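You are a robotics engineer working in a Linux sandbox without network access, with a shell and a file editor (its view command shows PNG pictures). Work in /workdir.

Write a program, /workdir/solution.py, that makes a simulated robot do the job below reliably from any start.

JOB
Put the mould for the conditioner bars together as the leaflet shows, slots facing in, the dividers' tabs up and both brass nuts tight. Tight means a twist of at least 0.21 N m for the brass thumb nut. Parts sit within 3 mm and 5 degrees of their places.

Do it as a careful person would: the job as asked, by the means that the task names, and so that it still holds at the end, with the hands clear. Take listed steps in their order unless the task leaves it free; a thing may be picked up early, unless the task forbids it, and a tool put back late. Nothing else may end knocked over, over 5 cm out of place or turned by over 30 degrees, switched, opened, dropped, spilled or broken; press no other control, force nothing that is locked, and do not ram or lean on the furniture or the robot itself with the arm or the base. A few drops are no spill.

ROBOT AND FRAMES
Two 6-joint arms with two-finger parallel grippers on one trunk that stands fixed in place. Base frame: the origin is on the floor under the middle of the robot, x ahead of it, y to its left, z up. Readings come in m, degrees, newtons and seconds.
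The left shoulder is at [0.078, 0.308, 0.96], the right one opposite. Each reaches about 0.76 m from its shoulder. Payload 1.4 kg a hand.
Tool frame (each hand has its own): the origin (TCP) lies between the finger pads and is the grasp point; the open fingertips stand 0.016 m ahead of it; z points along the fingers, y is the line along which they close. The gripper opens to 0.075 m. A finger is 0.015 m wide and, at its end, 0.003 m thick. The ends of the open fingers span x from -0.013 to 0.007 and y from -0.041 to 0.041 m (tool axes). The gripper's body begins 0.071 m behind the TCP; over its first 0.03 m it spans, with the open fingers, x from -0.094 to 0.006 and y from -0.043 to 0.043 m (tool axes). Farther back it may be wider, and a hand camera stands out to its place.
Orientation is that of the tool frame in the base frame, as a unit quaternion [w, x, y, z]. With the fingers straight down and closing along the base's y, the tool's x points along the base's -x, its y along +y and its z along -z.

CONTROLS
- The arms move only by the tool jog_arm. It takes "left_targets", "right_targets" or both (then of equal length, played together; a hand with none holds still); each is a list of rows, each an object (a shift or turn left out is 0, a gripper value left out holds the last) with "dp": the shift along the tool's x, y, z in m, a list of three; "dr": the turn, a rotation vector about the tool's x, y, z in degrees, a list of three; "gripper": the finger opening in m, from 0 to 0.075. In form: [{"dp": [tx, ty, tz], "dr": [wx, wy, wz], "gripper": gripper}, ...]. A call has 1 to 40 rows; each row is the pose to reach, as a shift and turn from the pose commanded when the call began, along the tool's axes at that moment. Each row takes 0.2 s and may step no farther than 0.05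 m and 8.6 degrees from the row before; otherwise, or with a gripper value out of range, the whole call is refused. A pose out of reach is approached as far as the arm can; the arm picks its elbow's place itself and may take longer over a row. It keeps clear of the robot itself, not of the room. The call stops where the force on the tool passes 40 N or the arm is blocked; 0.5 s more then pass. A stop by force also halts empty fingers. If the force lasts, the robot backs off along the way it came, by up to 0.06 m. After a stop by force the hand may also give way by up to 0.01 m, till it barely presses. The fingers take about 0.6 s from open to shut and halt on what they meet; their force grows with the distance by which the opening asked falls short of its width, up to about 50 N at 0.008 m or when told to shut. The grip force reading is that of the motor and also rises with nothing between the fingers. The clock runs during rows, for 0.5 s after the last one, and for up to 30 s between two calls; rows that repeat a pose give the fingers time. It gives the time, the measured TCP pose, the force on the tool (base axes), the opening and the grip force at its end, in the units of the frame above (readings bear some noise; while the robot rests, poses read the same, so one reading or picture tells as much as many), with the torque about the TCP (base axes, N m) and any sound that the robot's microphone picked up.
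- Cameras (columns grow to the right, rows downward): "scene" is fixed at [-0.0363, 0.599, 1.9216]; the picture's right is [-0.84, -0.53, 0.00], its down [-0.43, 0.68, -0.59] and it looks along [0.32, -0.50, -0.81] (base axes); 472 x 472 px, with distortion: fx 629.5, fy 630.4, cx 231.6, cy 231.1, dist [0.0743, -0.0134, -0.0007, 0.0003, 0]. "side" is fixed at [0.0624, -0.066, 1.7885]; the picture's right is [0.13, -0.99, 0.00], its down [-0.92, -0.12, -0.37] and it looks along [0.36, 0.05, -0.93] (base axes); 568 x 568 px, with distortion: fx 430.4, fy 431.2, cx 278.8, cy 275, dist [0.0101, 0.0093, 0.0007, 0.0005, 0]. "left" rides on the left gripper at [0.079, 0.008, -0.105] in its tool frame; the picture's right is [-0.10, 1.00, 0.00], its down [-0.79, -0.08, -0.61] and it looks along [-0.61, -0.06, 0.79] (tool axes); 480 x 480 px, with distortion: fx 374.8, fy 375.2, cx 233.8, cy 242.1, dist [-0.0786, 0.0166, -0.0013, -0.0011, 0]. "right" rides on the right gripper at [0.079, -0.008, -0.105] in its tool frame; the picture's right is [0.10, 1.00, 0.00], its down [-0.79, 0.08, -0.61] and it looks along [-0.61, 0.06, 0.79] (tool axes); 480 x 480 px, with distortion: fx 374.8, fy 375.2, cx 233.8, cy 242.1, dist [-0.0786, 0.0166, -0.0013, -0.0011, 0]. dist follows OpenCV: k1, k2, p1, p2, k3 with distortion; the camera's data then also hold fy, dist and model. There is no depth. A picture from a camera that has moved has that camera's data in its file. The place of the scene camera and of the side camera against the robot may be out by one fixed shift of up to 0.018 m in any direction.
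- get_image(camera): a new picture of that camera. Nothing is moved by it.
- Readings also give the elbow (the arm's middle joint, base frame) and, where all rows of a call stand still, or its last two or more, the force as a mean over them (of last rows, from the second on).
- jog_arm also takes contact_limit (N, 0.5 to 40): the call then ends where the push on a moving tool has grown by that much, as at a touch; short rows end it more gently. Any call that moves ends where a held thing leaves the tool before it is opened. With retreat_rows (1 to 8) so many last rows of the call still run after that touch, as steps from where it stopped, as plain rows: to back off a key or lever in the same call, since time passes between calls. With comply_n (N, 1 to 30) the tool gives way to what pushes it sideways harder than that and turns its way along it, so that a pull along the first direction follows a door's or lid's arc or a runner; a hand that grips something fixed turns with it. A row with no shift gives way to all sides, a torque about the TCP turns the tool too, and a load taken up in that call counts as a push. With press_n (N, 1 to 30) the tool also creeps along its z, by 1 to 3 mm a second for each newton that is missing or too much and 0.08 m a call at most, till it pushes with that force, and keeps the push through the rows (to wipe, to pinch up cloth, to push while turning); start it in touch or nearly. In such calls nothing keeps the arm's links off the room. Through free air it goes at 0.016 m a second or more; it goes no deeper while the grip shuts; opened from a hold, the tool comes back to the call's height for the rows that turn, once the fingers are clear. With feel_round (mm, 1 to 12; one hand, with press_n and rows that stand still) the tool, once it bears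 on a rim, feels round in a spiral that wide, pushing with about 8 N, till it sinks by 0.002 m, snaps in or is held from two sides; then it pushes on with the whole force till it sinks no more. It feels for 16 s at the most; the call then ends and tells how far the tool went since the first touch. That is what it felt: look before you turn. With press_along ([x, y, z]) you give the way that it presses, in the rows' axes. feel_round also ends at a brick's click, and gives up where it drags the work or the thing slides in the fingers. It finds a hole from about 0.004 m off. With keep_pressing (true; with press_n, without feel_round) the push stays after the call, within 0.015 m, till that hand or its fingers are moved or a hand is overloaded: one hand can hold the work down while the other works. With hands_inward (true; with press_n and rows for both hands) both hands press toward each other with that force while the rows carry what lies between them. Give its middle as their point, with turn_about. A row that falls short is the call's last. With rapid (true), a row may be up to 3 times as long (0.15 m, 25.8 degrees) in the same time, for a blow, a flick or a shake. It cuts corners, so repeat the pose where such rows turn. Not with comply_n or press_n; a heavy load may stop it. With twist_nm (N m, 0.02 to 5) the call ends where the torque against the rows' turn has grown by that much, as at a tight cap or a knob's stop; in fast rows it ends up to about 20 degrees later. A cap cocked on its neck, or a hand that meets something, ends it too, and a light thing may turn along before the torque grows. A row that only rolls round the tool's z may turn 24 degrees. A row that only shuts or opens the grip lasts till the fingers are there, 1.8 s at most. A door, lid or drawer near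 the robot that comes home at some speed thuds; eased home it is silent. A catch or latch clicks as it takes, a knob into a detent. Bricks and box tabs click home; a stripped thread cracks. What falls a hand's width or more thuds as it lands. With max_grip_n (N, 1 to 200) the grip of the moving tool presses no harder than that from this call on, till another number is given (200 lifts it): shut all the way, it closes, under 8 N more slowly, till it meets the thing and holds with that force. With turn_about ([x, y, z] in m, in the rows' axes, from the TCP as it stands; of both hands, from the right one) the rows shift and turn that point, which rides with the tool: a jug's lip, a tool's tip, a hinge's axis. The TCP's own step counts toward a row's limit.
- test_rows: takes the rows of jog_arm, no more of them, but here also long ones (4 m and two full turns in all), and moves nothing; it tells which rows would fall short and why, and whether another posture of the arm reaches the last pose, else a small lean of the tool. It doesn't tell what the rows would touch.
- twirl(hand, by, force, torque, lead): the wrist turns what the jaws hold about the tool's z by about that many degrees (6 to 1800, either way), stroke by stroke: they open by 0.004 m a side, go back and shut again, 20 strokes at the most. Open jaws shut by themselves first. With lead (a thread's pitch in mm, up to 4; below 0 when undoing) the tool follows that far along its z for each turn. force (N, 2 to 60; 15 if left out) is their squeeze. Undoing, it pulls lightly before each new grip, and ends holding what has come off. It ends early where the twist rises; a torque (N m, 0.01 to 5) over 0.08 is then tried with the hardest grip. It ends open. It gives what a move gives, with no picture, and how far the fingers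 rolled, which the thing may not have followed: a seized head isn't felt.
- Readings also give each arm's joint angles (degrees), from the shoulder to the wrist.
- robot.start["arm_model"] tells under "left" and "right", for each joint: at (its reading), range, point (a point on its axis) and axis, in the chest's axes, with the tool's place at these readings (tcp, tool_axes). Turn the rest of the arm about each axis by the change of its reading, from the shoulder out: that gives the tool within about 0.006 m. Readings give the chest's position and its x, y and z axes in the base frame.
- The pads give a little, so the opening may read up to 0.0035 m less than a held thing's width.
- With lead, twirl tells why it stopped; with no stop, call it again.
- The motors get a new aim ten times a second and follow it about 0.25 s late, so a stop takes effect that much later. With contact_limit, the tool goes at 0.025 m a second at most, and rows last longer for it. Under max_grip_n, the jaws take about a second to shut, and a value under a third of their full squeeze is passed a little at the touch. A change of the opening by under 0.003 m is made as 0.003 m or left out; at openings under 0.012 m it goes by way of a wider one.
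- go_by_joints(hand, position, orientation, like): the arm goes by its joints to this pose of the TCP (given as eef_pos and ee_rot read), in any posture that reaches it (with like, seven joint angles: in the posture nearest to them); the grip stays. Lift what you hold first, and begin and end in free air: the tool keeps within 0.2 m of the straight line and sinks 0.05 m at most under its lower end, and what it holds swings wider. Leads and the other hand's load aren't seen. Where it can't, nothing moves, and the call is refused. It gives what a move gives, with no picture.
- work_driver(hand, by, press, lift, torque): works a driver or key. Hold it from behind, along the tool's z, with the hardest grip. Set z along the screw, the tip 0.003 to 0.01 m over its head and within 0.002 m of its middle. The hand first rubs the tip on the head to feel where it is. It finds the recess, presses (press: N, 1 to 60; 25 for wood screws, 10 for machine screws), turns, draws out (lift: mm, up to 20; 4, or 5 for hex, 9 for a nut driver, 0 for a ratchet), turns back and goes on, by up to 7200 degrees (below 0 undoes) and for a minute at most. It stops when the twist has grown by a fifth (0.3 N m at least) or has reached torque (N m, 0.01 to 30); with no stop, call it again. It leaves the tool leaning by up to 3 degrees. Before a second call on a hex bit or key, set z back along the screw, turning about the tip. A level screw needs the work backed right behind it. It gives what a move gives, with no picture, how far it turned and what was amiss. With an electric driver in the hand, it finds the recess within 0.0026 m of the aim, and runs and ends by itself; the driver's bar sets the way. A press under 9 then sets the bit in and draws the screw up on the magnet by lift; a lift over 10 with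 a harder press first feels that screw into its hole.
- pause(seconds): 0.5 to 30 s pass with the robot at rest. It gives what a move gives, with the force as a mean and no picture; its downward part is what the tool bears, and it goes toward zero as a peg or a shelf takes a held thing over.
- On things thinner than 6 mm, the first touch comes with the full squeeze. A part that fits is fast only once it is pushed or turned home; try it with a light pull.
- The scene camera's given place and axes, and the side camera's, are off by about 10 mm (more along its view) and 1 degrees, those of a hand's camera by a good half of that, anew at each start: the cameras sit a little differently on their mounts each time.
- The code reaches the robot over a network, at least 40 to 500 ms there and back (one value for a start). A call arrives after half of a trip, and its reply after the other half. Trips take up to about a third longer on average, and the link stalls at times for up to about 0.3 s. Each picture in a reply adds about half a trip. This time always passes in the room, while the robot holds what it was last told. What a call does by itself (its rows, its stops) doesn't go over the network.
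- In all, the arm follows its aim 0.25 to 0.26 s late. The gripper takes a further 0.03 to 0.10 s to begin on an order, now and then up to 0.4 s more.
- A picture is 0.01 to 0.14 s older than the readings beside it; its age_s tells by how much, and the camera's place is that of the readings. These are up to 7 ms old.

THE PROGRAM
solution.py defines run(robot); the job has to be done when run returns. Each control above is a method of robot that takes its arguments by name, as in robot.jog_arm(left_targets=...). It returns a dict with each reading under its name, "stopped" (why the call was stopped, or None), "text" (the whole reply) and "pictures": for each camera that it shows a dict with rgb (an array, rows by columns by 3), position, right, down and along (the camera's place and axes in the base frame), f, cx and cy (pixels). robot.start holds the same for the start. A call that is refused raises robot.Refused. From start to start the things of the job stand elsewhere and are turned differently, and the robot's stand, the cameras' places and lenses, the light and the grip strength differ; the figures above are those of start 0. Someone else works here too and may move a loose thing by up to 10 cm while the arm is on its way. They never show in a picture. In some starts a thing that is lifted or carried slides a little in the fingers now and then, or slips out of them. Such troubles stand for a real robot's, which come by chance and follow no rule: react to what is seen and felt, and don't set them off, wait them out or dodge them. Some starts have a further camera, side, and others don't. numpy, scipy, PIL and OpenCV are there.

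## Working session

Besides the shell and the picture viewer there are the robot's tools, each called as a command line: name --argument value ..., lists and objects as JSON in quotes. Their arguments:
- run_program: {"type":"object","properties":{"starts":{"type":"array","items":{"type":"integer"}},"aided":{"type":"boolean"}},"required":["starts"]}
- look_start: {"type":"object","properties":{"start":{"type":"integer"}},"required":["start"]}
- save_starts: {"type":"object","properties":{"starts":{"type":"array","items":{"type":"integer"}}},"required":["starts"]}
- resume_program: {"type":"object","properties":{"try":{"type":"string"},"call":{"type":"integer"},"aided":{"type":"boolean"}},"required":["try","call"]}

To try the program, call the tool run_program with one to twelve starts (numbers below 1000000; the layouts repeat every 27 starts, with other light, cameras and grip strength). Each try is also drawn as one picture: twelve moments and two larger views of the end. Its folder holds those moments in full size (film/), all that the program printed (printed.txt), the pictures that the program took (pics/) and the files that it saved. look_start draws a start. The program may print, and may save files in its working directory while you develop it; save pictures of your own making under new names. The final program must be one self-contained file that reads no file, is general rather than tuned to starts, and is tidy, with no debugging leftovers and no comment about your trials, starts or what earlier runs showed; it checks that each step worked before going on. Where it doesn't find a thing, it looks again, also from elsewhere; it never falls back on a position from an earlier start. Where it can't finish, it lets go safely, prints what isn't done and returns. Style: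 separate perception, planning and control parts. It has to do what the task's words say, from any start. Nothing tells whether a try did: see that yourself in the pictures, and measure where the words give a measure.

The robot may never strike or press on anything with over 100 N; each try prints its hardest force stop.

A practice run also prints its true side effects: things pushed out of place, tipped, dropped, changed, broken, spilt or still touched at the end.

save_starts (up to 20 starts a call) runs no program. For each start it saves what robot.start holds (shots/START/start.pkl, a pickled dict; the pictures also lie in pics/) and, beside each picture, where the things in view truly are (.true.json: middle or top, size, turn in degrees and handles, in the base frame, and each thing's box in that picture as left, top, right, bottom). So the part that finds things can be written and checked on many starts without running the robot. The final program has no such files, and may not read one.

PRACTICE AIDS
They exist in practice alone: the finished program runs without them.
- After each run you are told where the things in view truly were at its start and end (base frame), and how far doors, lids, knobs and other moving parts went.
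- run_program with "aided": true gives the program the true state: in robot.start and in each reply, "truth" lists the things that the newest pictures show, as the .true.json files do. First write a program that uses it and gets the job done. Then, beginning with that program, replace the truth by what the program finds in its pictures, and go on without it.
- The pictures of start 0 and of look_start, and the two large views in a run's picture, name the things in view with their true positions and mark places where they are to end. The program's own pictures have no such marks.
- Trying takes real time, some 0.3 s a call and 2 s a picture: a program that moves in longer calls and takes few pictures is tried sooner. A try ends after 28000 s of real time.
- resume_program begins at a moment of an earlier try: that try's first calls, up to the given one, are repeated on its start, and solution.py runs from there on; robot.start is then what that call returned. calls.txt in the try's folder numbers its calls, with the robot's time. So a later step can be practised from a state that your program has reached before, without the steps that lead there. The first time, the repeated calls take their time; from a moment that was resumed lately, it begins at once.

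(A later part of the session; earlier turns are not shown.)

```bash
cd /workdir && cat src/k_job.py src/g_push.py src/g_site.py; cat exp/harness.py exp/x_take.py exp/full.py exp/which.py
```

```text
# ======================================================================================
# Control: the job
# ======================================================================================

class Job:
    """Works through the leaflet. After a trouble, a step goes on from how things then stand."""

    def __init__(self, robot):
        self.cell = Cell(robot)
        self.estimate, self.handling = self.cell.estimate, Handling(self.cell)
        self.failures = Counter()   # of taking a part with a hand and a grasp
        self.site, self.pulls = None, 0     # where the base was left to be worked on
        self.fumbles = 0            # moves in a row that failed with the part in the hand

    def run(self):
        try:
            self.persist(self.cell.survey, 4)
            for shape, seats in SEATS.items():
                self.persist(partial(self.fit_parts, shape), 10 + 2 * len(seats))
        except Trouble as trouble:
            print(f"Giving up: {trouble}.")
        for step in (self.let_go, self.park):
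            try:
                self.persist(step, 3)
            except Trouble as trouble:
                print(f"Not cleared away: {trouble}.")
        self.report()

    def persist(self, step, attempts):
        """Calls a step till it ends without trouble."""
        for attempt in range(attempts):
            try:
                for arm in self.cell.arms.values() if attempt else []:
                    self.cell.come_clear(arm)
                return step()
            except Trouble as trouble:
                if isinstance(trouble, Lost):
                    self.cell.lose(trouble.body)
                if attempt == attempts - 1:
                    raise
                print(f"Trying again: {trouble}.")

    def site_base(self):
        """Drags the base to where the arms can reach all of its seats, unless they can already."""
        cell, arms = self.cell, self.estimate.arms
        parts = [(shape, self.estimate.where(body), cell.obstacles(body))
                 for shape in SEATS for body in cell.loose(shape)]
        site = Site(arms, parts, cell.obstacles(cell.base), cell.table)
        for _ in range(4):
            cell.find_base()
            plans = itertools.islice(site.plans(self.estimate.where(cell.base), self.pulls), 30)
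            if not any(map(self.pull_base, plans)):
                break
        cell.find_base()
        self.site = self.estimate.where(cell.base)

    def pull_base(self, plan):
        """Makes a plan's pulls as far as they can be made; tells whether there was one."""
        cell = self.cell
        for count, (stud, goal) in enumerate(plan):
            cell.find_base()
            hold = hold_for_pull(self.estimate.arms, cell.obstacles(), cell.obstacles(cell.base),
                                 self.estimate.where(cell.base), stud, goal)
            if hold is None:
                return count > 0
            self.pulls += 1
            self.handling.drag(hold, stud, goal - hold.frame[:2, 3])
        return True

    def fit_parts(self, shape):
        """Puts all parts of a shape in their places, one move at a time."""
        cell = self.cell
        for _ in range(16 * len(SEATS[shape])):
            cell.find_base()
            slack = [nut for nut in cell.seated(NUT) if not nut.tight]
            if self.carrier():
                self.leave(self.carrier())
            elif slack:
                Screwing(cell, slack[0]).tighten()
            elif not len(cell.free_seats(shape)):
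                return
            elif shape in cell.last_seen or not cell.loose(shape):
                cell.search(shape)
                if not cell.loose(shape):
                    raise Trouble(f"a {shape.name} wasn't found")
            elif self.site is None or not close_to(self.site, self.estimate.where(cell.base), 25, 12):
                self.site_base()
            else:
                self.take(shape)
        raise Trouble(f"the {shape.name} gets no nearer to its place")

    def carrier(self):
        return next((arm for arm in self.cell.arms.values() if arm.load), None)

    def route(self, shape, without=None, held=None):
        seats = self.estimate.where(self.cell.base) @ self.cell.free_seats(shape)
        return Route(self.estimate.arms, self.cell.obstacles(without), shape, seats, held)

    def take(self, shape):
        """Picks up the part of a shape that is easiest to bring to a free seat."""
        cell = self.cell
        bodies = [body for body in cell.loose(shape) if body.parent is cell.base][:1] or cell.loose(shape)
        route = self.route(shape, bodies[0] if len(bodies) == 1 else None)
        for regrasps in (False, True):
            if regrasps:
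                route.add_regrasps(cell.table)
            cost, hold, body = min((route.best_take(self.estimate.where(body), cell.obstacles(body),
                                                    self.failures) + (body,) for body in bodies),
                                   key=lambda option: option[0])
            if cost < REGRASP_COST + 4:
                break
        if np.isinf(cost):
            return self.shift_part(route, bodies)
        self.failures[hold.hand, hold.grasp] += 1
        self.fumbles = 0
        self.handling.pick(body, hold)
        self.failures[hold.hand, hold.grasp] -= 1

    def shift_part(self, route, bodies):
        """Pushes one of some parts to where it can be taken."""
        for body in bodies:
            obstacles = self.cell.obstacles(body)
            push = plan_push(self.estimate.arms, obstacles, self.cell.table, body.shape, self.estimate.where(body),
                             lambda frame: route.best_take(frame, obstacles, self.failures)[0])
            if push and body.parent is None:
                return self.handling.push(body, *push[2:])
        raise Lost(bodies[0], "can't be taken where it is")

    def held_route(self, arm):
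        """The route for the part in a hand, and its state there."""
        held = replace(arm.grasp, tool=inverse(arm.load.frame), cost=0.0, swings=False, leeway=1.0)
        route = self.route(arm.load.shape, held=held)
        return route, route.held_state(arm.hand)

    def leave(self, arm):
        """Takes the part in a hand to its seat or, where this grasp won't do, on to another grasp."""
        route, state = self.held_route(arm)
        if self.fumbles > 2:
            route.options[0, state] = np.inf
        if np.isinf(route.remaining[state]):
            route.add_regrasps(self.cell.table)
        self.fumbles += 1
        if np.isinf(route.remaining[state]) or self.fumbles > 5:
            self.let_go()
            raise Trouble("a part had to be put down")
        move, hold = route.best_move(state)
        if move == "rest":
            self.handling.put_down(arm, hold)
        elif move == "pass":
            self.handling.hand_over(arm, *hold)
        elif arm.load.shape is NUT:
            Insertion(self.handling, arm, hold).start_nut()
        else:
            Insertion(self.handling, arm, hold).seat_part()
        self.fumbles = 0

    def let_go(self):
        """Sets down what a hand still holds, in any way that it can rest."""
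        arm = self.carrier()
        if arm is None:
            return
        body, obstacles = arm.load, self.cell.obstacles()
        held = replace(arm.grasp, tool=inverse(body.frame), leeway=1.0)
        rotations = [rotation for group in RESTS[body.shape] for rotation in group]
        holds = Holds(self.estimate.arms, obstacles,
                      free_rests(body.shape, rotations, obstacles, self.cell.table), [held], TAKING[:1])
        state = HANDS.index(arm.hand)
        if not np.isfinite(holds.costs[:, state]).any():
            raise Trouble(f"there is no place to put the {body.shape.name} down")
        self.handling.put_down(arm, holds.hold(holds.costs[:, state].argmin(), state), by_sight=False)

    def park(self):
        for arm in self.cell.arms.values():
            self.cell.park(arm)

    def report(self):
        undone = [f"{len(self.cell.free_seats(shape))} x {shape.name} not in place"
                  for shape in SEATS if len(self.cell.free_seats(shape))]
        undone += ["a nut not tight" for nut in self.cell.seated(NUT) if not nut.tight]
        print("Not done: " + ", ".join(undone) + "." if undone else "The mould is assembled.")


def run(robot):
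    Job(robot).run()
# ======================================================================================
# Planning: pushing a part that can't be taken where it lies
# ======================================================================================

PUSH_STEP = 0.01


def pushers(height, breadth):
    """The parted fingers behind a part that they push along x; the origin is under its rear edge."""
    family = []
    for pitch, side in itertools.product(range(-48, 49, 8), (1, -1)):
        tips = np.array([-12 * MM - height * max(np.tan(pitch * DEG), 0), 0,
                         min(3 * MM, height / 4) + 7 * MM * abs(np.sin(pitch * DEG))])
        family += grasp_family([tips / MM], [side * Y], [-Z], [side * pitch], [0], min(breadth / 2 / MM, 60))
    return family


def pushes_along(arms, obstacles, table, shape, frame, bearing):
    """Yields the pushes of a part in one direction.

    Each is its cost, the part's pose after it, the hold that it begins with, and the tool's poses.
    """
    def ground(points):
        return obstacles.ground[obstacles.GRID.index(points)]

    axes, points = turns(2, bearing), thin_out(shape.points, 8 * MM)
    corners = carry(frame, shape.corners) @ axes
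    low, size = corners.min(0), np.ptp(corners, axis=0)
    shifts = np.outer(np.arange(15) * PUSH_STEP, axes[:, 0])
    frames, rears = shifted(frame, shifts), pose(axes @ (low + size * Y / 2) + shifts, axes)
    behind = np.array(list(itertools.product((-35, -20, -5), (-25, 0, 25), [0]))) * MM
    rears[:, 2, 3] = ground(carry(rears, behind * (1, min(size[1] / 0.1, 1), 1))).max(1)
    holds = Holds(arms, obstacles, rears, pushers(size[2], size[1]), np.zeros(1))
    costs = np.maximum.accumulate(holds.costs)
    under = carry(frames, points)
    levels, gaps = ground(under), obstacles.clearance(frames, points, floor_weight=0)
    supported = table[MAP.index(under)].mean(1)
    fine = (gaps >= min(gaps[0], 4 * MM)) & (supported >= min(supported[0], 0.8))
    for end in (3, 5, 7, 9, 11, 14):
        state = costs[end].argmin()
        if fine[:end + 1].all() and np.isfinite(costs[end, state]):
            climbs, straddles = levels[:end + 1].max() > low[2] + 3 * MM, np.ptp(levels[end]) > 0
            level = BOARD_Z if np.median(levels[end]) > TABLE_Z else TABLE_Z
            hold = holds.hold(0, state)
            yield (costs[end, state] + 0.05 * end + 3 * climbs + straddles,
                   shifted(frames[end], (level - low[2]) * Z), hold, rears[:end + 1] @ hold.grasp.tool)


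def plan_push(arms, obstacles, table, shape, frame, worth):
    """The best push of a low part, as pushes_along gives it, or None.

    worth gives the cost of going on from a pose of the part.
    """
    if np.ptp(carry(frame, shape.corners)[:, 2]) > 0.036:
        return None
    bearings = [np.arctan2(axis[1], axis[0]) + turn for axis in frame[:3, :3].T if abs(axis[2]) < 0.3
                for turn in (0, np.pi)]
    if shape is NUT:
        bearings = np.arange(0, 360, 20) * DEG
    pushes = [push for bearing in bearings
              for push in pushes_along(arms, obstacles, table, shape, frame, bearing)]
    totals = np.array([push[0] + worth(push[1]) for push in pushes])
    return pushes[totals.argmin()] if np.isfinite(totals).any() else None
# ======================================================================================
# Planning: a place for the base
# ======================================================================================

PULL_COST = 2.0
GYRATION = 0.125    # the radius at which friction, on the table and in the fingers, resists a turn
# What it costs if a part can't go to its seat in the grasp that took it.
DETOURS = {SIDE: 2.5, WALL: 3.0, DIVIDER: 6.0, BAR: 1.5}


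def place_of(frame):
    """A pose on the table as x, y and yaw."""
    return np.r_[frame[:2, 3], heading(frame)]


def on_table(places):
    return pose(places * (1, 1, 0) + TABLE_Z * Z, turns(2, places[..., 2]))


def stud_offsets(places, studs):
    """From the middle of the base to a stud, +1 or -1."""
    return STUD_X * MM * np.stack([studs * np.cos(places[..., 2]), studs * np.sin(places[..., 2])], -1)


def pulled(places, studs, steps):
    """Where the base slides when a stud makes a short step."""
    offsets = stud_offsets(places, studs)
    moment = offsets[..., 0] * steps[..., 1] - offsets[..., 1] * steps[..., 0]
    turned = places + moment[..., None] / (GYRATION ** 2 + (STUD_X * MM) ** 2) * Z
    turned[..., :2] += offsets + steps - stud_offsets(turned, studs)
    return turned


class Site:
    """Finds the pulls at the base's studs that bring all the work within the arms' reach.

    parts lists the loose parts, each as its shape, its pose and the obstacles around it.
    """

    RIM = thin_out(BASE.points[abs(BASE.points[:, 2] - FEET * MM) < 1e-4], 0.02)
    RADII = np.arange(0.15, 0.8, 0.01)

    def __init__(self, arms, parts, obstacles, table):
        self.arms = arms
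        self.shoulders = np.array([arm.kinematics.origin[:2] for arm in arms.values()])
        cells = obstacles.GRID.index(MAP.points)
        free = (cv2.dilate(table.astype(np.uint8), np.ones((15, 15), np.uint8))
                & (obstacles.ground[cells] == TABLE_Z) & (obstacles.things[cells] == 0)
                & (MAP.points[..., 0] > 0.26))
        self.gaps = cv2.distanceTransform(free, cv2.DIST_L2, 5) * MAP.cell
        self.turning = [self.turning_costs(arm.kinematics) for arm in arms.values()]
        self.grasps = {shape: [grasp for grasp in GRASPS[shape] if grasp.tool[2, 2] < -0.75
                               and abs(grasp.contact[0]) < 13 * MM] for shape in DETOURS}
        self.takes, self.centres = {shape: [] for shape in DETOURS}, np.zeros((0, 3))
        for shape, frame, around in parts:
            self.centres = np.vstack([self.centres, carry(frame, shape.centre[None])])
            if shape in DETOURS:
                costs = taking_holds(arms, around, shape, frame, self.grasps[shape]).costs.min(0)
                self.takes[shape] += [costs - costs.min()] if np.isfinite(costs).any() else []

    def turning_costs(self, kinematics):
        """How hard it is to screw a nut on a stud, for each distance from a shoulder."""
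        foot = np.r_[kinematics.origin[:2], TABLE_Z + SEATS[NUT][0, 2, 3] + THREAD_START]
        sweeps = np.array([max(len(stroke(kinematics, pose(foot + radius * X), tool, 0.01)) for tool in ON_NUT)
                           for radius in self.RADII + 0.01]) * STROKE_STEP
        return 5 * np.pi / (sweeps + 1) + 60 * (self.RADII - 0.5).clip(0)

    def gap(self, places):
        return self.gaps[MAP.index(carry(on_table(places), self.RIM))].min(-1)

    def radii(self, places, studs):
        """How far a stud is from each shoulder."""
        return length((places[:, :2] + stud_offsets(places, studs))[:, None] - self.shoulders)

    def rough_cost(self, places):
        return sum(np.min([np.interp(radii, self.RADII, costs)
                           for radii, costs in zip(self.radii(places, stud).T, self.turning)], 0)
                   for stud in (-1, 1))

    def cost(self, places):
        """How hard the job is with the base at each of some places."""
        bases = on_table(places)[:, None]
        gaps = length((abs(carry(inverse(bases[:, 0]), self.centres)) - BASE.high)[..., :2].clip(0))
        total = self.rough_cost(places) + 5 * ((1 - gaps / 0.07).clip(0) ** 2).sum(1)
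        for shape, grasps in self.grasps.items():
            costs = seating_holds(self.arms, None, shape, bases @ SEATS[shape], grasps, LEAVING[:1]).costs
            costs = costs.reshape(len(places), len(SEATS[shape]), -1, costs.shape[1]).min(2)
            detour = costs.min(2).clip(max=20) + DETOURS[shape]
            total += np.mean([np.minimum((costs + take).min(2), detour) for take in self.takes[shape]]
                             or [detour], 0).sum(1)
        return total

    def successors(self, places):
        """All single pulls from some places: whence, the stud, the cost, and the place reached."""
        whence, studs, angles = np.array(list(itertools.product(
            range(len(places)), (-1, 1), range(0, 360, 20)))).T
        steps, places = 0.01 * turns(2, angles * DEG)[:, :2, 0], places[whence]
        hands = self.radii(places, studs) < 0.64
        least = np.minimum(self.gap(places), 12 * MM) - 1 * MM
        out = []
        for count in range(1, 17):
            places = pulled(places, studs, steps)
            hands &= (abs(self.radii(places, studs) - 0.46) < 0.18) & (self.gap(places) > least)[:, None]
            places, whence, studs, steps, least, hands = (
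                column[hands.any(1)] for column in (places, whence, studs, steps, least, hands))
            if count > 2:
                squeeze = (1 - self.gap(places) / 0.035).clip(0)
                out.append((whence, studs, self.pull_cost + 0.04 * count + 2 * squeeze, places))
        return [np.concatenate(column) for column in zip(*out)]

    def plans(self, base, pulls, depth=4, beam=600):
        """Plans that are better than staying, best first; each lists studs with where they go.

        The more pulls have been made, the more a further one has to gain.
        """
        start, self.pull_cost = place_of(base), PULL_COST * (1 + pulls / 3)
        places, spent, parents, studs = start[None], np.zeros(1), np.zeros(1, int), np.zeros(1)
        front = np.arange(1)
        for _ in range(depth):
            whence, pulled_studs, costs, reached = self.successors(places[front])
            whence, fresh = front[whence], len(places) + np.arange(len(whence))
            places, spent = np.vstack([places, reached]), np.r_[spent, spent[whence] + costs]
            parents, studs = np.r_[parents, whence], np.r_[studs, pulled_studs]
            front = fresh[self.promising(places[fresh], spent[fresh], beam)]
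            if not len(front):
                break
        spent += abs(places[:, 2] - start[2])
        ends = self.promising(places, spent, 400)
        gains = self.cost(start[None]) - self.cost(places[ends]) - spent[ends]
        for end in ends[np.argsort(-gains)[:np.count_nonzero(gains > 0.01)]]:
            plan = []
            while end:
                plan.insert(0, (studs[end], places[end, :2] + stud_offsets(places[end], studs[end])))
                end = parents[end]
            yield plan

    def promising(self, places, spent, count):
        """Picks places that are cheap to reach, look good and differ from each other."""
        order = np.argsort(spent + self.rough_cost(places))
        cells = np.floor(places[order] / (0.015, 0.015, 8 * DEG))
        return order[np.sort(np.unique(cells, axis=0, return_index=True)[1])[:count]]


def hold_for_pull(arms, obstacles, around, base, stud, goal):
    """The best hold on a stud from which the hand can pull it to a goal; None if there is none.

    around holds the obstacles but for the base. The arm must be able to aim beyond the goal.
    """
    frames = base @ pose(stud * STUD_X * MM * X, turns(2, np.arange(0, 180, 10) * DEG))
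    shift = np.r_[goal - frames[0, :2, 3], 0]
    before = Holds(arms, obstacles, frames, GRASPS[BASE], TAKING[:1])
    after = Holds(arms, around, shifted(frames, shift + 0.03 * unit(shift)), GRASPS[BASE], LEAVING[:1])
    costs = before.costs + after.costs
    if np.isinf(costs.min()):
        return None
    return before.hold(*np.unravel_index(costs.argmin(), costs.shape))
import pickle,time as _time,io as _io,os as _os,functools as _ft,traceback as _tb
np.set_printoptions(precision=2,suppress=True,linewidth=200)
_LOG=[None];_ROBOT=[None]
def log(*a):
    print('[%d]'%_ROBOT[0].n,*a,file=_LOG[0],flush=True)
class Logged:
    def __init__(s,r,n=0): s.r=r;s.start=r.start;s.Refused=r.Refused;s.n=n;s.t=_time.time();s.spent=0;s.truth=r.start.get('truth');s.time=0
    def __getattr__(s,name):
        def f(**k):
            t=_time.time();o=getattr(s.r,name)(**k);s.spent+=_time.time()-t;s.n+=1;s.time=o.get('time_s',s.time)
            if o.get('truth'): s.truth=o['truth']
            if name!='get_image':
                extra=[l for l in o['text'].split('\n') if not l.startswith(('time_s','left','right','chest'))]
                if o.get('stopped') or 'out of reach' in o['text'] or name in('twirl','work_driver'): log('   REPLY',name,k if name!='jog_arm' else '',' | '.join(l for l in o['text'].split('\n') if not l.startswith(('chest','left_el','right_el',{'left':'right','right':'left'}[k.get('hand') or ('left' if 'left_targets' in k else 'right')]))))
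                elif extra[1:] or extra and 'stops so far' not in extra[0]: log('   REPLY',name,extra)
            return o
        return f
class _P(pickle.Pickler):
    def __init__(s,f):
        super().__init__(f);s.ids={id(v):k for k,v in globals().items() if isinstance(v,Shape) or (isinstance(v,type) and v.__module__==Shape.__module__)}
        s.ids.update({id(g):'g%s %d'%(s.ids[id(sh)],i) for sh,gs in GRASPS.items() for i,g in enumerate(gs)})
    def persistent_id(s,o):
        if isinstance(o,Logged): return 'robot'
        return s.ids.get(id(o))
class _U(pickle.Unpickler):
    def persistent_load(s,k):
        if k=='robot': return _ROBOT[0]
        if k[0]=='g' and ' ' in k: return GRASPS[globals()[k[1:].split()[0]]][int(k.split()[1])]
        return globals()[k]
def checkpoint(state,what=''):
    with open('ck%d.pkl'%_ROBOT[0].n,'wb') as f:_P(f).dump(state)
    log('CHECKPOINT',what)
def restore_checkpoint(path):
    _ROBOT[0].n=int(path.split('ck')[-1].split('.')[0]);return _U(open(path,'rb')).load()
_NAMES={'mould base':BASE,'slotted side':SIDE,'end wall':WALL,'pink divider':DIVIDER,'clamp bar':BAR,'brass thumb nut':NUT}
def truth_error(E,b):
    T=_ROBOT[0].truth
    if not T: return ''
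    T=T['things'] if isinstance(T,dict) else T
    F=E.where(b);c=carry(F,b.shape.centre[None])[0];ts=[t for t in T if _NAMES.get(t['name']) is b.shape]
    if not ts: return ''
    t=min(ts,key=lambda t:length(c-t['centre']))
    return 'est-true %s yaw %.1f tilt %.0f/%d'%(((c-t['centre'])/MM).round(1),wrap(heading(F)-(t['yaw']+(90 if b.shape in(WALL,DIVIDER,BAR) else 0))*DEG,np.pi)/DEG,np.arccos(F[2,2].clip(-1,1))/DEG,t['tilt'])
def tw(t): return '%s %s'%((t[:3]/MM).round(1),(t[3:]/DEG).round(1))
def fs(f): return 'None' if f is None else 'n%3d e%.2f col%.2f con%.2f s%.1f'%(f.count,f.edges,f.colour,f.contrast,f.surprise)
def after(cls,name):
    def deco(g):
        old=getattr(cls,name)
        def new(*a,**k):
            return g(old,*a,**k)
        setattr(cls,name,new)
    return deco
def overlay(E,pic,scale=2):
    im=(255*(pic.rgb[...,::-1]/255)**.75).astype('u1');im=cv2.resize(im,None,fx=scale,fy=scale,interpolation=cv2.INTER_CUBIC);placed=E.scenery(pic)
    for i,(s,f) in enumerate(placed):
        if length(f[:3,3])>.4: continue
        for u in trace(pic,s,f,placed[:i]+placed[i+1:],most=500).pixels: cv2.circle(im,tuple(np.rint(((u+.5)*scale-.5)*16).astype(int)),11,(0,255,0),-1,cv2.LINE_AA,4)
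    return im
_PENDING=[]
def flush_overlay():
    while _PENDING:
        E,pic,n=_PENDING.pop();_os.makedirs('ov',exist_ok=True)
        with open('ov/%03d.pkl'%n,'wb') as f:_P(f).dump((dict(f=pic.focal[0],fy=pic.focal[1],cx=pic.centre[0],cy=pic.centre[1],dist=pic.distortion,rgb=pic.rgb.astype('u1')),[(s.name,FINGERS.index(s) if s in FINGERS else 0,f) for s,f in E.scenery(pic)]))
@after(Arm,'picture')
def _(old,arm):
    flush_overlay();p=old(arm);_PENDING.append((arm.estimate,p,_ROBOT[0].n));return p
@after(Arm,'send')
def _(old,arm,*a,**k):
    flush_overlay();return old(arm,*a,**k)
@after(Arm,'follow')
def _(old,arm,path,*a,**k):
    q0=arm.joints;r=old(arm,path,*a,**k);h=arm.hand
    log('   follow',h[0],'d',((path[-1]-q0)/DEG).round(2),'miss',((arm.joints-path[-1])/DEG).round(2),tw(twist_between(arm.kinematics.tool(path[-1]),arm.tool)),'F',arm.reply[h+'_contact_force'],'w',arm.state.opening);return r
_RAW=[]
@after(Arm,'learn')
def _(old,arm,command,drive,moved):
    _RAW.append((arm.hand,command,drive,moved,arm.reading,arm.load and (arm.load.shape.name,arm.load.frame),arm.lead.copy(),_ROBOT[0].n));old(arm,command,drive,moved)
@after(Arm,'set_grip')
def _(old,arm,o,**k):
    t=arm.tool;old(arm,o,**k);log('  grip',o,'->',arm.state.opening,arm.reply[arm.hand+'_grip_force'],'moved',tw(twist_between(t,arm.tool)))
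@after(Arm,'settle')
def _(old,arm,aim,w,*a,**k):
    m=aim()[1];r=old(arm,aim,w,*a,**k);log('  settle',tw(m),'->',tw(aim()[1]),'%.1f'%r);return r
@after(Cell,'sight')
def _(old,cell,pic,b,*a,**k):
    E=cell.estimate;f0=E.relative(pic,b)[0];fits=[];fit=E.fit
    E.fit=lambda *a,**k:(fits.append(fit(*a,**k)),fits[-1])[1]
    try:r=old(cell,pic,b,*a,**k)
    finally: del E.fit
    log('  sight',b.shape.name,r,' | '.join(map(fs,fits)),'shift',tw(both(E.camera(pic))@twist_between(f0,E.relative(pic,b)[0])),truth_error(E,b));return r
@after(Cell,'sight_load')
def _(old,cell,pic,b):
    E=cell.estimate;f0=E.relative(pic,b)[0];fits=[];fit=E.fit;g0=b.frame
    E.fit=lambda *a,**k:(fits.append(fit(*a,**k)),fits[-1])[1]
    try:r=old(cell,pic,b)
    finally: del E.fit
    log('  sight',b.shape.name,r,' | '.join(map(fs,fits)),'shift',tw(both(E.camera(pic))@twist_between(f0,E.relative(pic,b)[0])),truth_error(E,b));return r
def hs(h): return '%s c%s tilt %.0f lean %.0f open %.0f at %s'%(h.hand,(h.grasp.contact/MM).round(),np.arccos(-h.tool[2,2])/DEG,h.lean/DEG,h.opening/MM,(h.frame[:3,3]/MM).round())
def stock(cell):
    for b in cell.estimate.bodies:
        F=cell.estimate.where(b)
        if b.shape is not HOLDER: log('  STOCK',b.shape.name,(cell.centre(b)/MM).round(),'yaw %.0f tilt %.0f'%(heading(F)/DEG,np.arccos(F[2,2].clip(-1,1))/DEG),'seated' if b.seat is not None else '',truth_error(cell.estimate,b))
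def traced(cls,name,say=lambda *a,**k:'',done=None):
    @after(cls,name)
    def _(old,*a,**k):
        log(name.upper(),'t=%.0f'%_ROBOT[0].time,say(*a,**k))
        try: r=old(*a,**k)
        except Trouble as t:
            if not hasattr(t,'told'): t.told=1;log('TROUBLE in',name,t)
            raise
        if done: done(r,*a,**k)
        return r
def _ck(job,*a): checkpoint(job,'');return ''
traced(Job,'take',_ck);traced(Job,'leave',_ck);traced(Job,'site_base',_ck,lambda r,job:(log('SITED',(place_of(job.cell.base.frame)/(MM,MM,DEG)).round()),checkpoint(job)))
traced(Cell,'survey',done=lambda r,c:stock(c));traced(Cell,'search',lambda c,s:s.name,lambda r,c,s:stock(c));traced(Cell,'come_clear',lambda c,a:a.hand);traced(Cell,'look_round',lambda c,p,n:(p/MM).round())
traced(Handling,'pick',lambda s,b,h:b.shape.name+' '+hs(h));traced(Handling,'put_down',lambda s,a,h,**k:hs(h));traced(Handling,'hand_over',lambda s,a,g,t:hs(g)+' -> '+hs(t))
traced(Handling,'drag',lambda s,h,stud,d:'%s stud %d by %s from %s'%(hs(h),stud,(d/MM).round(),(place_of(s.cell.base.frame)/(MM,MM,DEG)).round()),lambda r,s,*a:log('DRAGGED',(place_of(s.cell.base.frame)/(MM,MM,DEG)).round()))
traced(Insertion,'push_home',lambda s,*a:s.body.shape.name+' '+hs(s.hold)+' seat %s'%(s.seat[:2,3]/MM).round());traced(Insertion,'descend',done=lambda r,s,*a,**k:log('DESCENDED',r,tw(s.miss())))
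traced(Insertion,'let_go');traced(Handling,'push',lambda s,b,h,t:b.shape.name+' '+hs(h)+' by %s'%((t[-1]-t[0])[:3,3]/MM).round())
traced(Screwing,'tighten',lambda s:(_ck(_JOB[0]),s.arm.hand,len(s.sweep(s.arm.hand,s.tool))*4,round(np.arccos(-s.tool[2,2])/DEG)),lambda r,s:log('TIGHTENED z %.1f'%(s.height/MM)))
_JOB=[None]
@after(Job,'run')
def _(old,job): _JOB[0]=job;old(job);stock(job.cell);checkpoint(job,'end')
@after(Arm,'twist')
def _(old,arm):
    r=old(arm);log('  TWIST %.3f lag %.2f fr %.2f'%(r,arm.kinematics.sign*(arm.command-arm.reading)[5]/DEG,arm.lead[5,1]/DEG),arm.reply[arm.hand+'_moment'],'grip',arm.reply[arm.hand+'_grip_force'],arm.state.opening,'t=%.0f'%_ROBOT[0].time);return r
class Enough(BaseException): pass
CAP=dict(time=2600,troubles=9,shape=None)
@after(Job,'fit_parts')
def _(old,job,shape):
    _JOB[0]=job;job.tries=getattr(job,'tries',Counter());job.tries[shape]+=1
    if shape is CAP['shape'] or sum(job.tries.values())-len(job.tries)>CAP['troubles']: raise Enough
    return old(job,shape)
@after(Job,'carrier')
def _(old,job):
    if _ROBOT[0].time>CAP['time']: raise Enough
    return old(job)
_print=print
def print(*a,file=None,**k):
    if file: _print(*a,file=file,**k)
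    else:
        log('PRINT',*a)
        if not str(a[0]).startswith('Trying'): _print(*a)
def harness(main):
    def run(robot):
        _LOG[0]=open('log.txt','w');_ROBOT[0]=Logged(robot)
        try: main(_ROBOT[0])
        except Enough: print('CAPPED');stock(_JOB[0].cell);checkpoint(_JOB[0],'end')
        except Exception: log(_tb.format_exc());print(_tb.format_exc()[-400:])
        finally: flush_overlay();pickle.dump(_RAW,open('raw.pkl','wb'));r=_ROBOT[0];import resource;print('MB',resource.getrusage(0).ru_maxrss>>10,'calls',r.n,'sim %.0f real %.0f robot %.0f'%(r.time,_time.time()-r.t,r.spent))
    return run
def resumed(path,site=False):
    def main(robot):
        job=restore_checkpoint(path);Cell.survey=lambda c:None
        if not hasattr(job,'site'): job.site,job.pulls=(None if site else job.cell.base.frame),0
        job.run()
    return main
def main(robot):
    job=restore_checkpoint(CK);_JOB[0]=job
    try: job.take(SHAPE);print('TAKEN')
    except Trouble as t: print('FAILED',t)
run=harness(main)
run=harness(run)
CK='/workdir/runs/021_start25/ck189.pkl';SHAPE=SIDE
```

```bash
cd /workdir && cat tip2d.py tip3.py; cat t30.py
```

```text
"""2-D model of a leaning grasp. x outward, z up. mm, g, ms units -> N = g*mm/ms^2"""
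import numpy as np,sys
def sim(n,t,h,m,lean,traj,rng,mu_t=None,T=1500,dt=.1):
    mu_t=rng.uniform(.12,.45,n) if mu_t is None else mu_t+np.zeros(n);mu_p=rng.uniform(.4,.7,n)
    I=m*(t*t+h*h)/12;x=np.zeros(n);z=x+h/2;a=x*0;vx=x*0;vz=x*0;w=x*0;g=9.81e-3
    k=m*.25;c=m*.25
    cor=np.array([(-t/2,-h/2),(t/2,-h/2),(t/2,h/2),(-t/2,h/2)])
    op=None;S=np.zeros((10,n));sq=x*0
    for i in range(int(T/dt)):
        if i%10==0:
            px,pz,L,goal,speed,F=traj(i*dt);nx,nz,*_=traj(i*dt+1);hx,hz=nx-px,nz-pz
            if op is None: op=goal+0*x
            low=op/2*np.sin(L)+1.5;hz=np.where(pz<low,0,hz);pz=np.maximum(pz,low)
            ax,az=np.sin(L),-np.cos(L);yx,yz=np.cos(L),np.sin(L)
        else: px=px+hx*dt;pz=pz+hz*dt
        vo=np.where((op>goal)&(sq<F),-speed,0);op=op+vo*dt
        ca,sa=np.cos(a),np.sin(a);fx=x*0;fz=-m*g+x*0;tq=x*0;sq=x*0;j=0
        def contact(j,rx,rz,d,ux,uz,ox,oz,mu):
            nonlocal fx,fz,tq
            on=d>0
            if not on.any(): S[j]=0;return 0
            rvx,rvz=vx-w*rz-ox,vz+w*rx-oz
            N=np.where(on,np.maximum(k*d-c*(rvx*ux+rvz*uz),0),0);vt=-rvx*uz+rvz*ux
            S[j]=np.clip(S[j]-k*vt*dt,-mu*N,mu*N);f=np.clip(S[j]-c*vt,-mu*N,mu*N)
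            gx,gz=N*ux-f*uz,N*uz+f*ux;fx=fx+gx;fz=fz+gz;tq=tq+rx*gz-rz*gx;return N
        R=[(cx*ca-cz*sa,cx*sa+cz*ca) for cx,cz in cor]
        for rx,rz in R: contact(j,rx,rz,-(z+rz),0,1,0,0,mu_t);j+=1
        for s in(-1,1):
            tx,tz=px+s*op/2*yx,pz+s*op/2*yz;ox,oz=hx+s*vo/2*yx,hz+s*vo/2*yz
            rx,rz=R[2 if s>0 else 3];dx,dz=x+rx-tx,z+rz-tz;d=s*(dx*yx+dz*yz)
            N=contact(j,rx,rz,np.where((dx*ax+dz*az<0)&(d<2),d,-1),-s*yx,-s*yz,ox,oz,mu_p);j+=1
            lx,lz=(tx-x)*ca+(tz-z)*sa,-(tx-x)*sa+(tz-z)*ca;d=t/2-s*lx
            N=N+contact(j,tx-x,tz-z,np.where((abs(lz)<h/2)&(d<2),d,-1),-s*ca,-s*sa,ox,oz,mu_p);j+=1
            sq=sq+N/2
        vx=vx+fx/m*dt;vz=vz+fz/m*dt;w=w+tq/I*dt;x=x+vx*dt;z=z+vz*dt;a=a+w*dt
    bite=-((x-h/2*np.sin(a)-px)*ax+(z+h/2*np.cos(a)-pz)*az)
    return np.where((abs(op-t)<1.5)&(abs(a-L)<.1),bite,-1),mu_t
def strategy(n,rng,t,h,lean,opening,glide,share,shut_at,speed,dz0=0,dz1=0,dx0=0,drop=8,unlean=0,zfix=None):
    """arrays allowed. px,pz = midpoint of fingertips"""
    zc=h-(13 if t>12 else 9);tip=13 if t>12 else 11
    ex,ez=rng.normal(0,1.5,(2,n));dr=rng.uniform(0,drop,n)*(glide>1);dl=rng.uniform(-20,150,n)+rng.uniform(0,400,n)*(rng.random(n)<.1);td=rng.uniform(.1,.9,n)
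    o=12.5*np.sin(lean)**3
    x0=tip*np.sin(lean)-o*np.cos(lean)+ex+dx0;z0=zc-tip*np.cos(lean)-o*np.sin(lean)+ez+dz0
    L1=lean-unlean
    x1=-(zc-tip)*np.sin(L1)+ex;z1=(zc-tip)*np.cos(L1)+t/2*np.sin(L1)+ez+dz1
    def traj(T):
        u=np.clip((T-250)/np.maximum(glide,1),0,1)
        px=x0+(x1-x0)*u*share-.8*dr*np.clip((T-250-td*glide)/120,0,1)*(1-u);pz=z0+((z1-z0)*share if zfix is None else zfix)*u-dr*np.clip((T-250-td*glide)/120,0,1)
        return px,pz,lean-unlean*u+0*px,np.where(T>shut_at+dl,0,opening),speed,8
    return traj
def table(name,t,h,m,lean,rows,T,per=60):
    rng=np.random.default_rng(0);n=per*len(rows)
    keys=sorted({k for r in rows for k in r});kw={k:np.repeat([r.get(k,8 if k=='drop' else 0) for r in rows],per)*1. for k in keys}
    b,mu=sim(n,t,h,m,lean,strategy(n,rng,t,h,lean,**kw),rng,T=T,dt=.25)
    for r,bb,mm in zip(rows,b.reshape(-1,per),mu.reshape(-1,per)):
        print(name,{k:round(v,3) for k,v in r.items()},'ok lowmu %.2f highmu %.2f bite %.0f'%((bb[mm<.27]>8).mean(),(bb[mm>=.27]>8).mean(),np.median(bb)))
if __name__=='__main__':
    rows=[dict(opening=60,glide=1600,share=1,shut_at=0,speed=.014,dx0=3,dz0=3),dict(opening=42,glide=1800,share=1,shut_at=0,speed=.014),
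      dict(opening=60,glide=0,share=0,shut_at=300,speed=.075,dx0=3,dz0=3)]
    rows+=[dict(opening=50,glide=0,share=0,shut_at=300,speed=s,dz0=d) for s in(.075,.125) for d in(0,-5,-9)]
    rows+=[dict(opening=o,glide=g,share=1,shut_at=sa,speed=.125) for o in(44,60) for g,sa in((200,150),(200,300),(400,300),(400,450))]
    table('side',14,55,140,np.radians(46),rows,4000)
from tip2d import *
import itertools
name=sys.argv[1];t,h,m=(14,55,140) if name=='side' else (10,47,30)
for ld in (30,38,42,46):
    lean=np.radians(ld);rng=np.random.default_rng(0);per=100
    offs=np.array((.5,.75,1,1.25))*26*np.sin(lean)**2
    rows=list(itertools.product((14,24),(400,600,1400),offs));R=np.repeat(np.array(rows,float),per,0);n=len(R)
    span=(h-26+0*lean if t>12 else h-20)*np.sin(lean)+(13 if t>12 else 11)*np.sin(lean)-12.5*np.sin(lean)**3*np.cos(lean)
    D=2
    b,mu=sim(n,t,h,m,lean,strategy(n,rng,t,h,lean,opening=t+25*np.tan(lean)+R[:,0],glide=400+0*R[:,0],share=(R[:,2]*np.cos(lean)-D*np.sin(lean))/span,shut_at=R[:,1],speed=.125,drop=8,zfix=-R[:,2]*np.sin(lean)-D*np.cos(lean)),rng,T=2500,dt=.25)
    b=b.reshape(2,3,4,per)
    print(name,ld,offs.round())
    for i,mg in enumerate((14,24)): print('  margin',mg,' | '.join('at%d '%s+' '.join('%3d/%2d'%(100*(b[i,j,k]>8).mean(),np.median(b[i,j,k])) for k in range(4)) for j,s in enumerate((400,600,1400))))
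from mock import *;from mock import _LOG
_LOG[0]=open('/dev/null','w')
def why(job,b):
    c=job.cell;F=c.estimate.where(b);obs=c.obstacles(b);arms=c.estimate.arms
    H=taking_holds(arms,None,b.shape,F,GRASPS[b.shape]);out=[]
    for p,s in zip(*np.nonzero(np.isfinite(H.costs))):
        h=H.hold(p,s);st=arms[h.hand]
        Q=[np.vstack([carry(f,np.vstack([sh.skin,sh.corners])) for sh,f in hand_pieces(st.eye,h.opening)[i:j]]) for i,j in((0,2),(2,3),(3,4),(4,5))]
        cl=[obs.clearance(h.tool[None],q,3)[0]/MM for q in Q]
        out.append((min(cl),hs(h),(h.grasp.tool[:3,3]/MM).round(),np.round(cl,1),st.kinematics.room(st.kinematics.solve(h.tool))/DEG))
    print(b.shape.name,c.centre(b),len(out))
    for o in sorted(out,key=lambda o:-o[0])[:4]:print('   ',*o[1:])
if __name__=='__main__':
  for s,sh,test in(('3',NUT,lambda p:p[0]>.7),('17',NUT,lambda p:p[0]>.68)):
    job=job_from(s,[0]);print('start',s,[arm_str(job.estimate,h) for h in HANDS][sh is WALL])
    for b in list(job.estimate.bodies):
        if sh is NUT and b.shape in(SIDE,BAR):job.estimate.forget(b)
    for b in job.cell.bodies(sh):
        if test(job.cell.centre(b)):
            why(job,b)
            r=job.route(NUT,b);r.add_regrasps(job.cell.table);H=taking_holds(job.estimate.arms,job.cell.obstacles(b),NUT,job.estimate.where(b),r.grasps)
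            ok=np.flatnonzero(np.isfinite(H.costs.min(0)));print(ok,H.costs.min(0)[ok],r.remaining[ok],np.isfinite(r.resting.costs[:,ok]).sum(0))
```

```bash
cd /workdir && (timeout 280 python3 tip3.py side > v/tip_side.txt 2>&1 &) ; timeout 280 python3 tip3.py wall > v/tip_wall.txt 2>&1; sleep 3; cat v/tip_side.txt v/tip_wall.txt; for s in 1 3 7 9 12 13 14 17 19 25; do grep -a "PICK" runs/021_start$s/log.txt | grep -av "lean 0 " | sed "s/^/$s /"; done
```

```text
side 30 [3. 5. 6. 8.]
  margin 14 at400  99/33 100/34 100/34 100/36 | at600 100/33 100/34 100/34 100/35 | at1400 100/32 100/34 100/34 100/34
  margin 24 at400  99/33 100/34 100/33 100/35 | at600 100/32 100/34 100/34 100/35 | at1400 100/33 100/34 100/35 100/34
side 38 [ 5.  7. 10. 12.]
  margin 14 at400  99/33 100/36 100/36 100/39 | at600 100/34 100/35 100/36  98/38 | at1400 100/32 100/35 100/36  94/37
  margin 24 at400  99/34 100/35 100/35 100/38 | at600 100/32 100/35 100/36 100/38 | at1400 100/33 100/35 100/37 100/38
side 42 [ 6.  9. 12. 15.]
  margin 14 at400  97/33 100/37 100/38  99/41 | at600 100/34 100/36  99/38  99/40 | at1400 100/33 100/36 100/38  89/39
  margin 24 at400 100/34  99/36 100/37 100/41 | at600  99/33  99/36 100/38 100/40 | at1400  99/33 100/36 100/39 100/40
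side 46 [ 7. 10. 13. 17.]
  margin 14 at400  85/33  93/38  94/40  95/45 | at600  70/32  80/36  94/40  95/43 | at1400  80/32  85/36  94/40  93/42
  margin 24 at400  84/34  85/36  85/38  88/43 | at600  75/31  89/37  86/40  83/42 | at1400  80/32  76/35  89/40  86/42
wall 30 [3. 5. 6. 8.]
  margin 14 at400 100/26 100/28 100/27 100/29 | at600 100/26 100/27 100/27 100/28 | at1400 100/26 100/27 100/27 100/28
  margin 24 at400 100/26 100/27 100/27 100/28 | at600 100/26 100/27 100/27 100/28 | at1400 100/26 100/27 100/28 100/28
wall 38 [ 5.  7. 10. 12.]
  margin 14 at400 100/26 100/29 100/30 100/33 | at600 100/27 100/29 100/30  96/31 | at1400 100/26 100/28 100/30  89/30
  margin 24 at400 100/27 100/28 100/29 100/32 | at600 100/26 100/28 100/30 100/31 | at1400 100/27 100/28 100/30 100/31
wall 42 [ 6.  9. 12. 15.]
  margin 14 at400 100/27 100/30 100/32  97/35 | at600 100/27  99/30  98/31  91/33 | at1400  99/26 100/29  97/31  83/32
  margin 24 at400 100/27 100/29 100/31 100/34 | at600 100/26 100/30 100/32 100/34 | at1400 100/27 100/30 100/32 100/33
wall 46 [ 7. 10. 13. 17.]
  margin 14 at400 100/28 100/32 100/34  99/38 | at600 100/28 100/31 100/34  97/36 | at1400  99/27 100/31 100/34  97/36
  margin 24 at400 100/28  99/31 100/33 100/38 | at600 100/27 100/31 100/34  94/36 | at1400 100/27 100/31 100/35 100/36
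1 [113] PICK t=270 side right c[-12.   0.  42.] tilt 42 lean 38 open 56 at [538. 148. 749.]
3 [83] PICK t=195 side left c[36.  0. 42.] tilt 41 lean -10 open 43 at [598. 172. 749.]
3 [136] PICK t=287 side left c[12.  0. 42.] tilt 31 lean 30 open 53 at [663. 177. 748.]
3 [260] PICK t=514 end wall right c[ 0.  0. 38.] tilt 32 lean 10 open 39 at [ 637. -416.  747.]
3 [338] PICK t=632 end wall right c[ 0.  0. 38.] tilt 41 lean -10 open 39 at [ 640. -486.  748.]
7 [65] PICK t=149 side left c[-12.   0.  42.] tilt 49 lean 30 open 53 at [653. 165. 749.]
7 [96] PICK t=207 side left c[12.  0. 42.] tilt 42 lean 38 open 56 at [710. 183. 748.]
9 [180] PICK t=381 side left c[12.  0. 42.] tilt 41 lean -30 open 53 at [667. 135. 749.]
9 [236] PICK t=515 end wall right c[ 0.  0. 38.] tilt 40 lean 20 open 44 at [ 641. -511.  748.]
9 [255] PICK t=550 end wall right c[ 0.  0. 38.] tilt 46 lean -10 open 39 at [ 634. -581.  748.]
12 [126] PICK t=284 side left c[12.  0. 42.] tilt 14 lean 10 open 43 at [571. 290. 749.]
14 [150] PICK t=398 side left c[-12.   0.  42.] tilt 41 lean -30 open 53 at [672.  89. 749.]
14 [176] PICK t=494 side right c[12.  0. 42.] tilt 22 lean 10 open 43 at [439.  77. 749.]
14 [199] PICK t=541 end wall right c[ 0.  0. 38.] tilt 32 lean 10 open 39 at [ 636. -472.  748.]
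14 [225] PICK t=588 end wall right c[ 0.  0. 38.] tilt 42 lean 30 open 49 at [ 631. -542.  749.]
17 [125] PICK t=274 side right c[-12.   0.  42.] tilt 58 lean 46 open 60 at [610. 157. 749.]
19 [106] PICK t=257 side left c[12.  0. 42.] tilt 44 lean -20 open 48 at [664. 212. 750.]
19 [121] PICK t=313 side right c[12.  0. 42.] tilt 28 lean -20 open 48 at [563. -30. 740.]
19 [151] PICK t=373 end wall right c[ 0.  0. 38.] tilt 32 lean 10 open 39 at [ 633. -402.  749.]
25 [164] PICK t=384 side left c[12.  0. 42.] tilt 28 lean 20 open 48 at [647. 283. 750.]
25 [189] PICK t=432 side left c[-12.   0.  42.] tilt 53 lean 46 open 60 at [744. 266. 749.]
```

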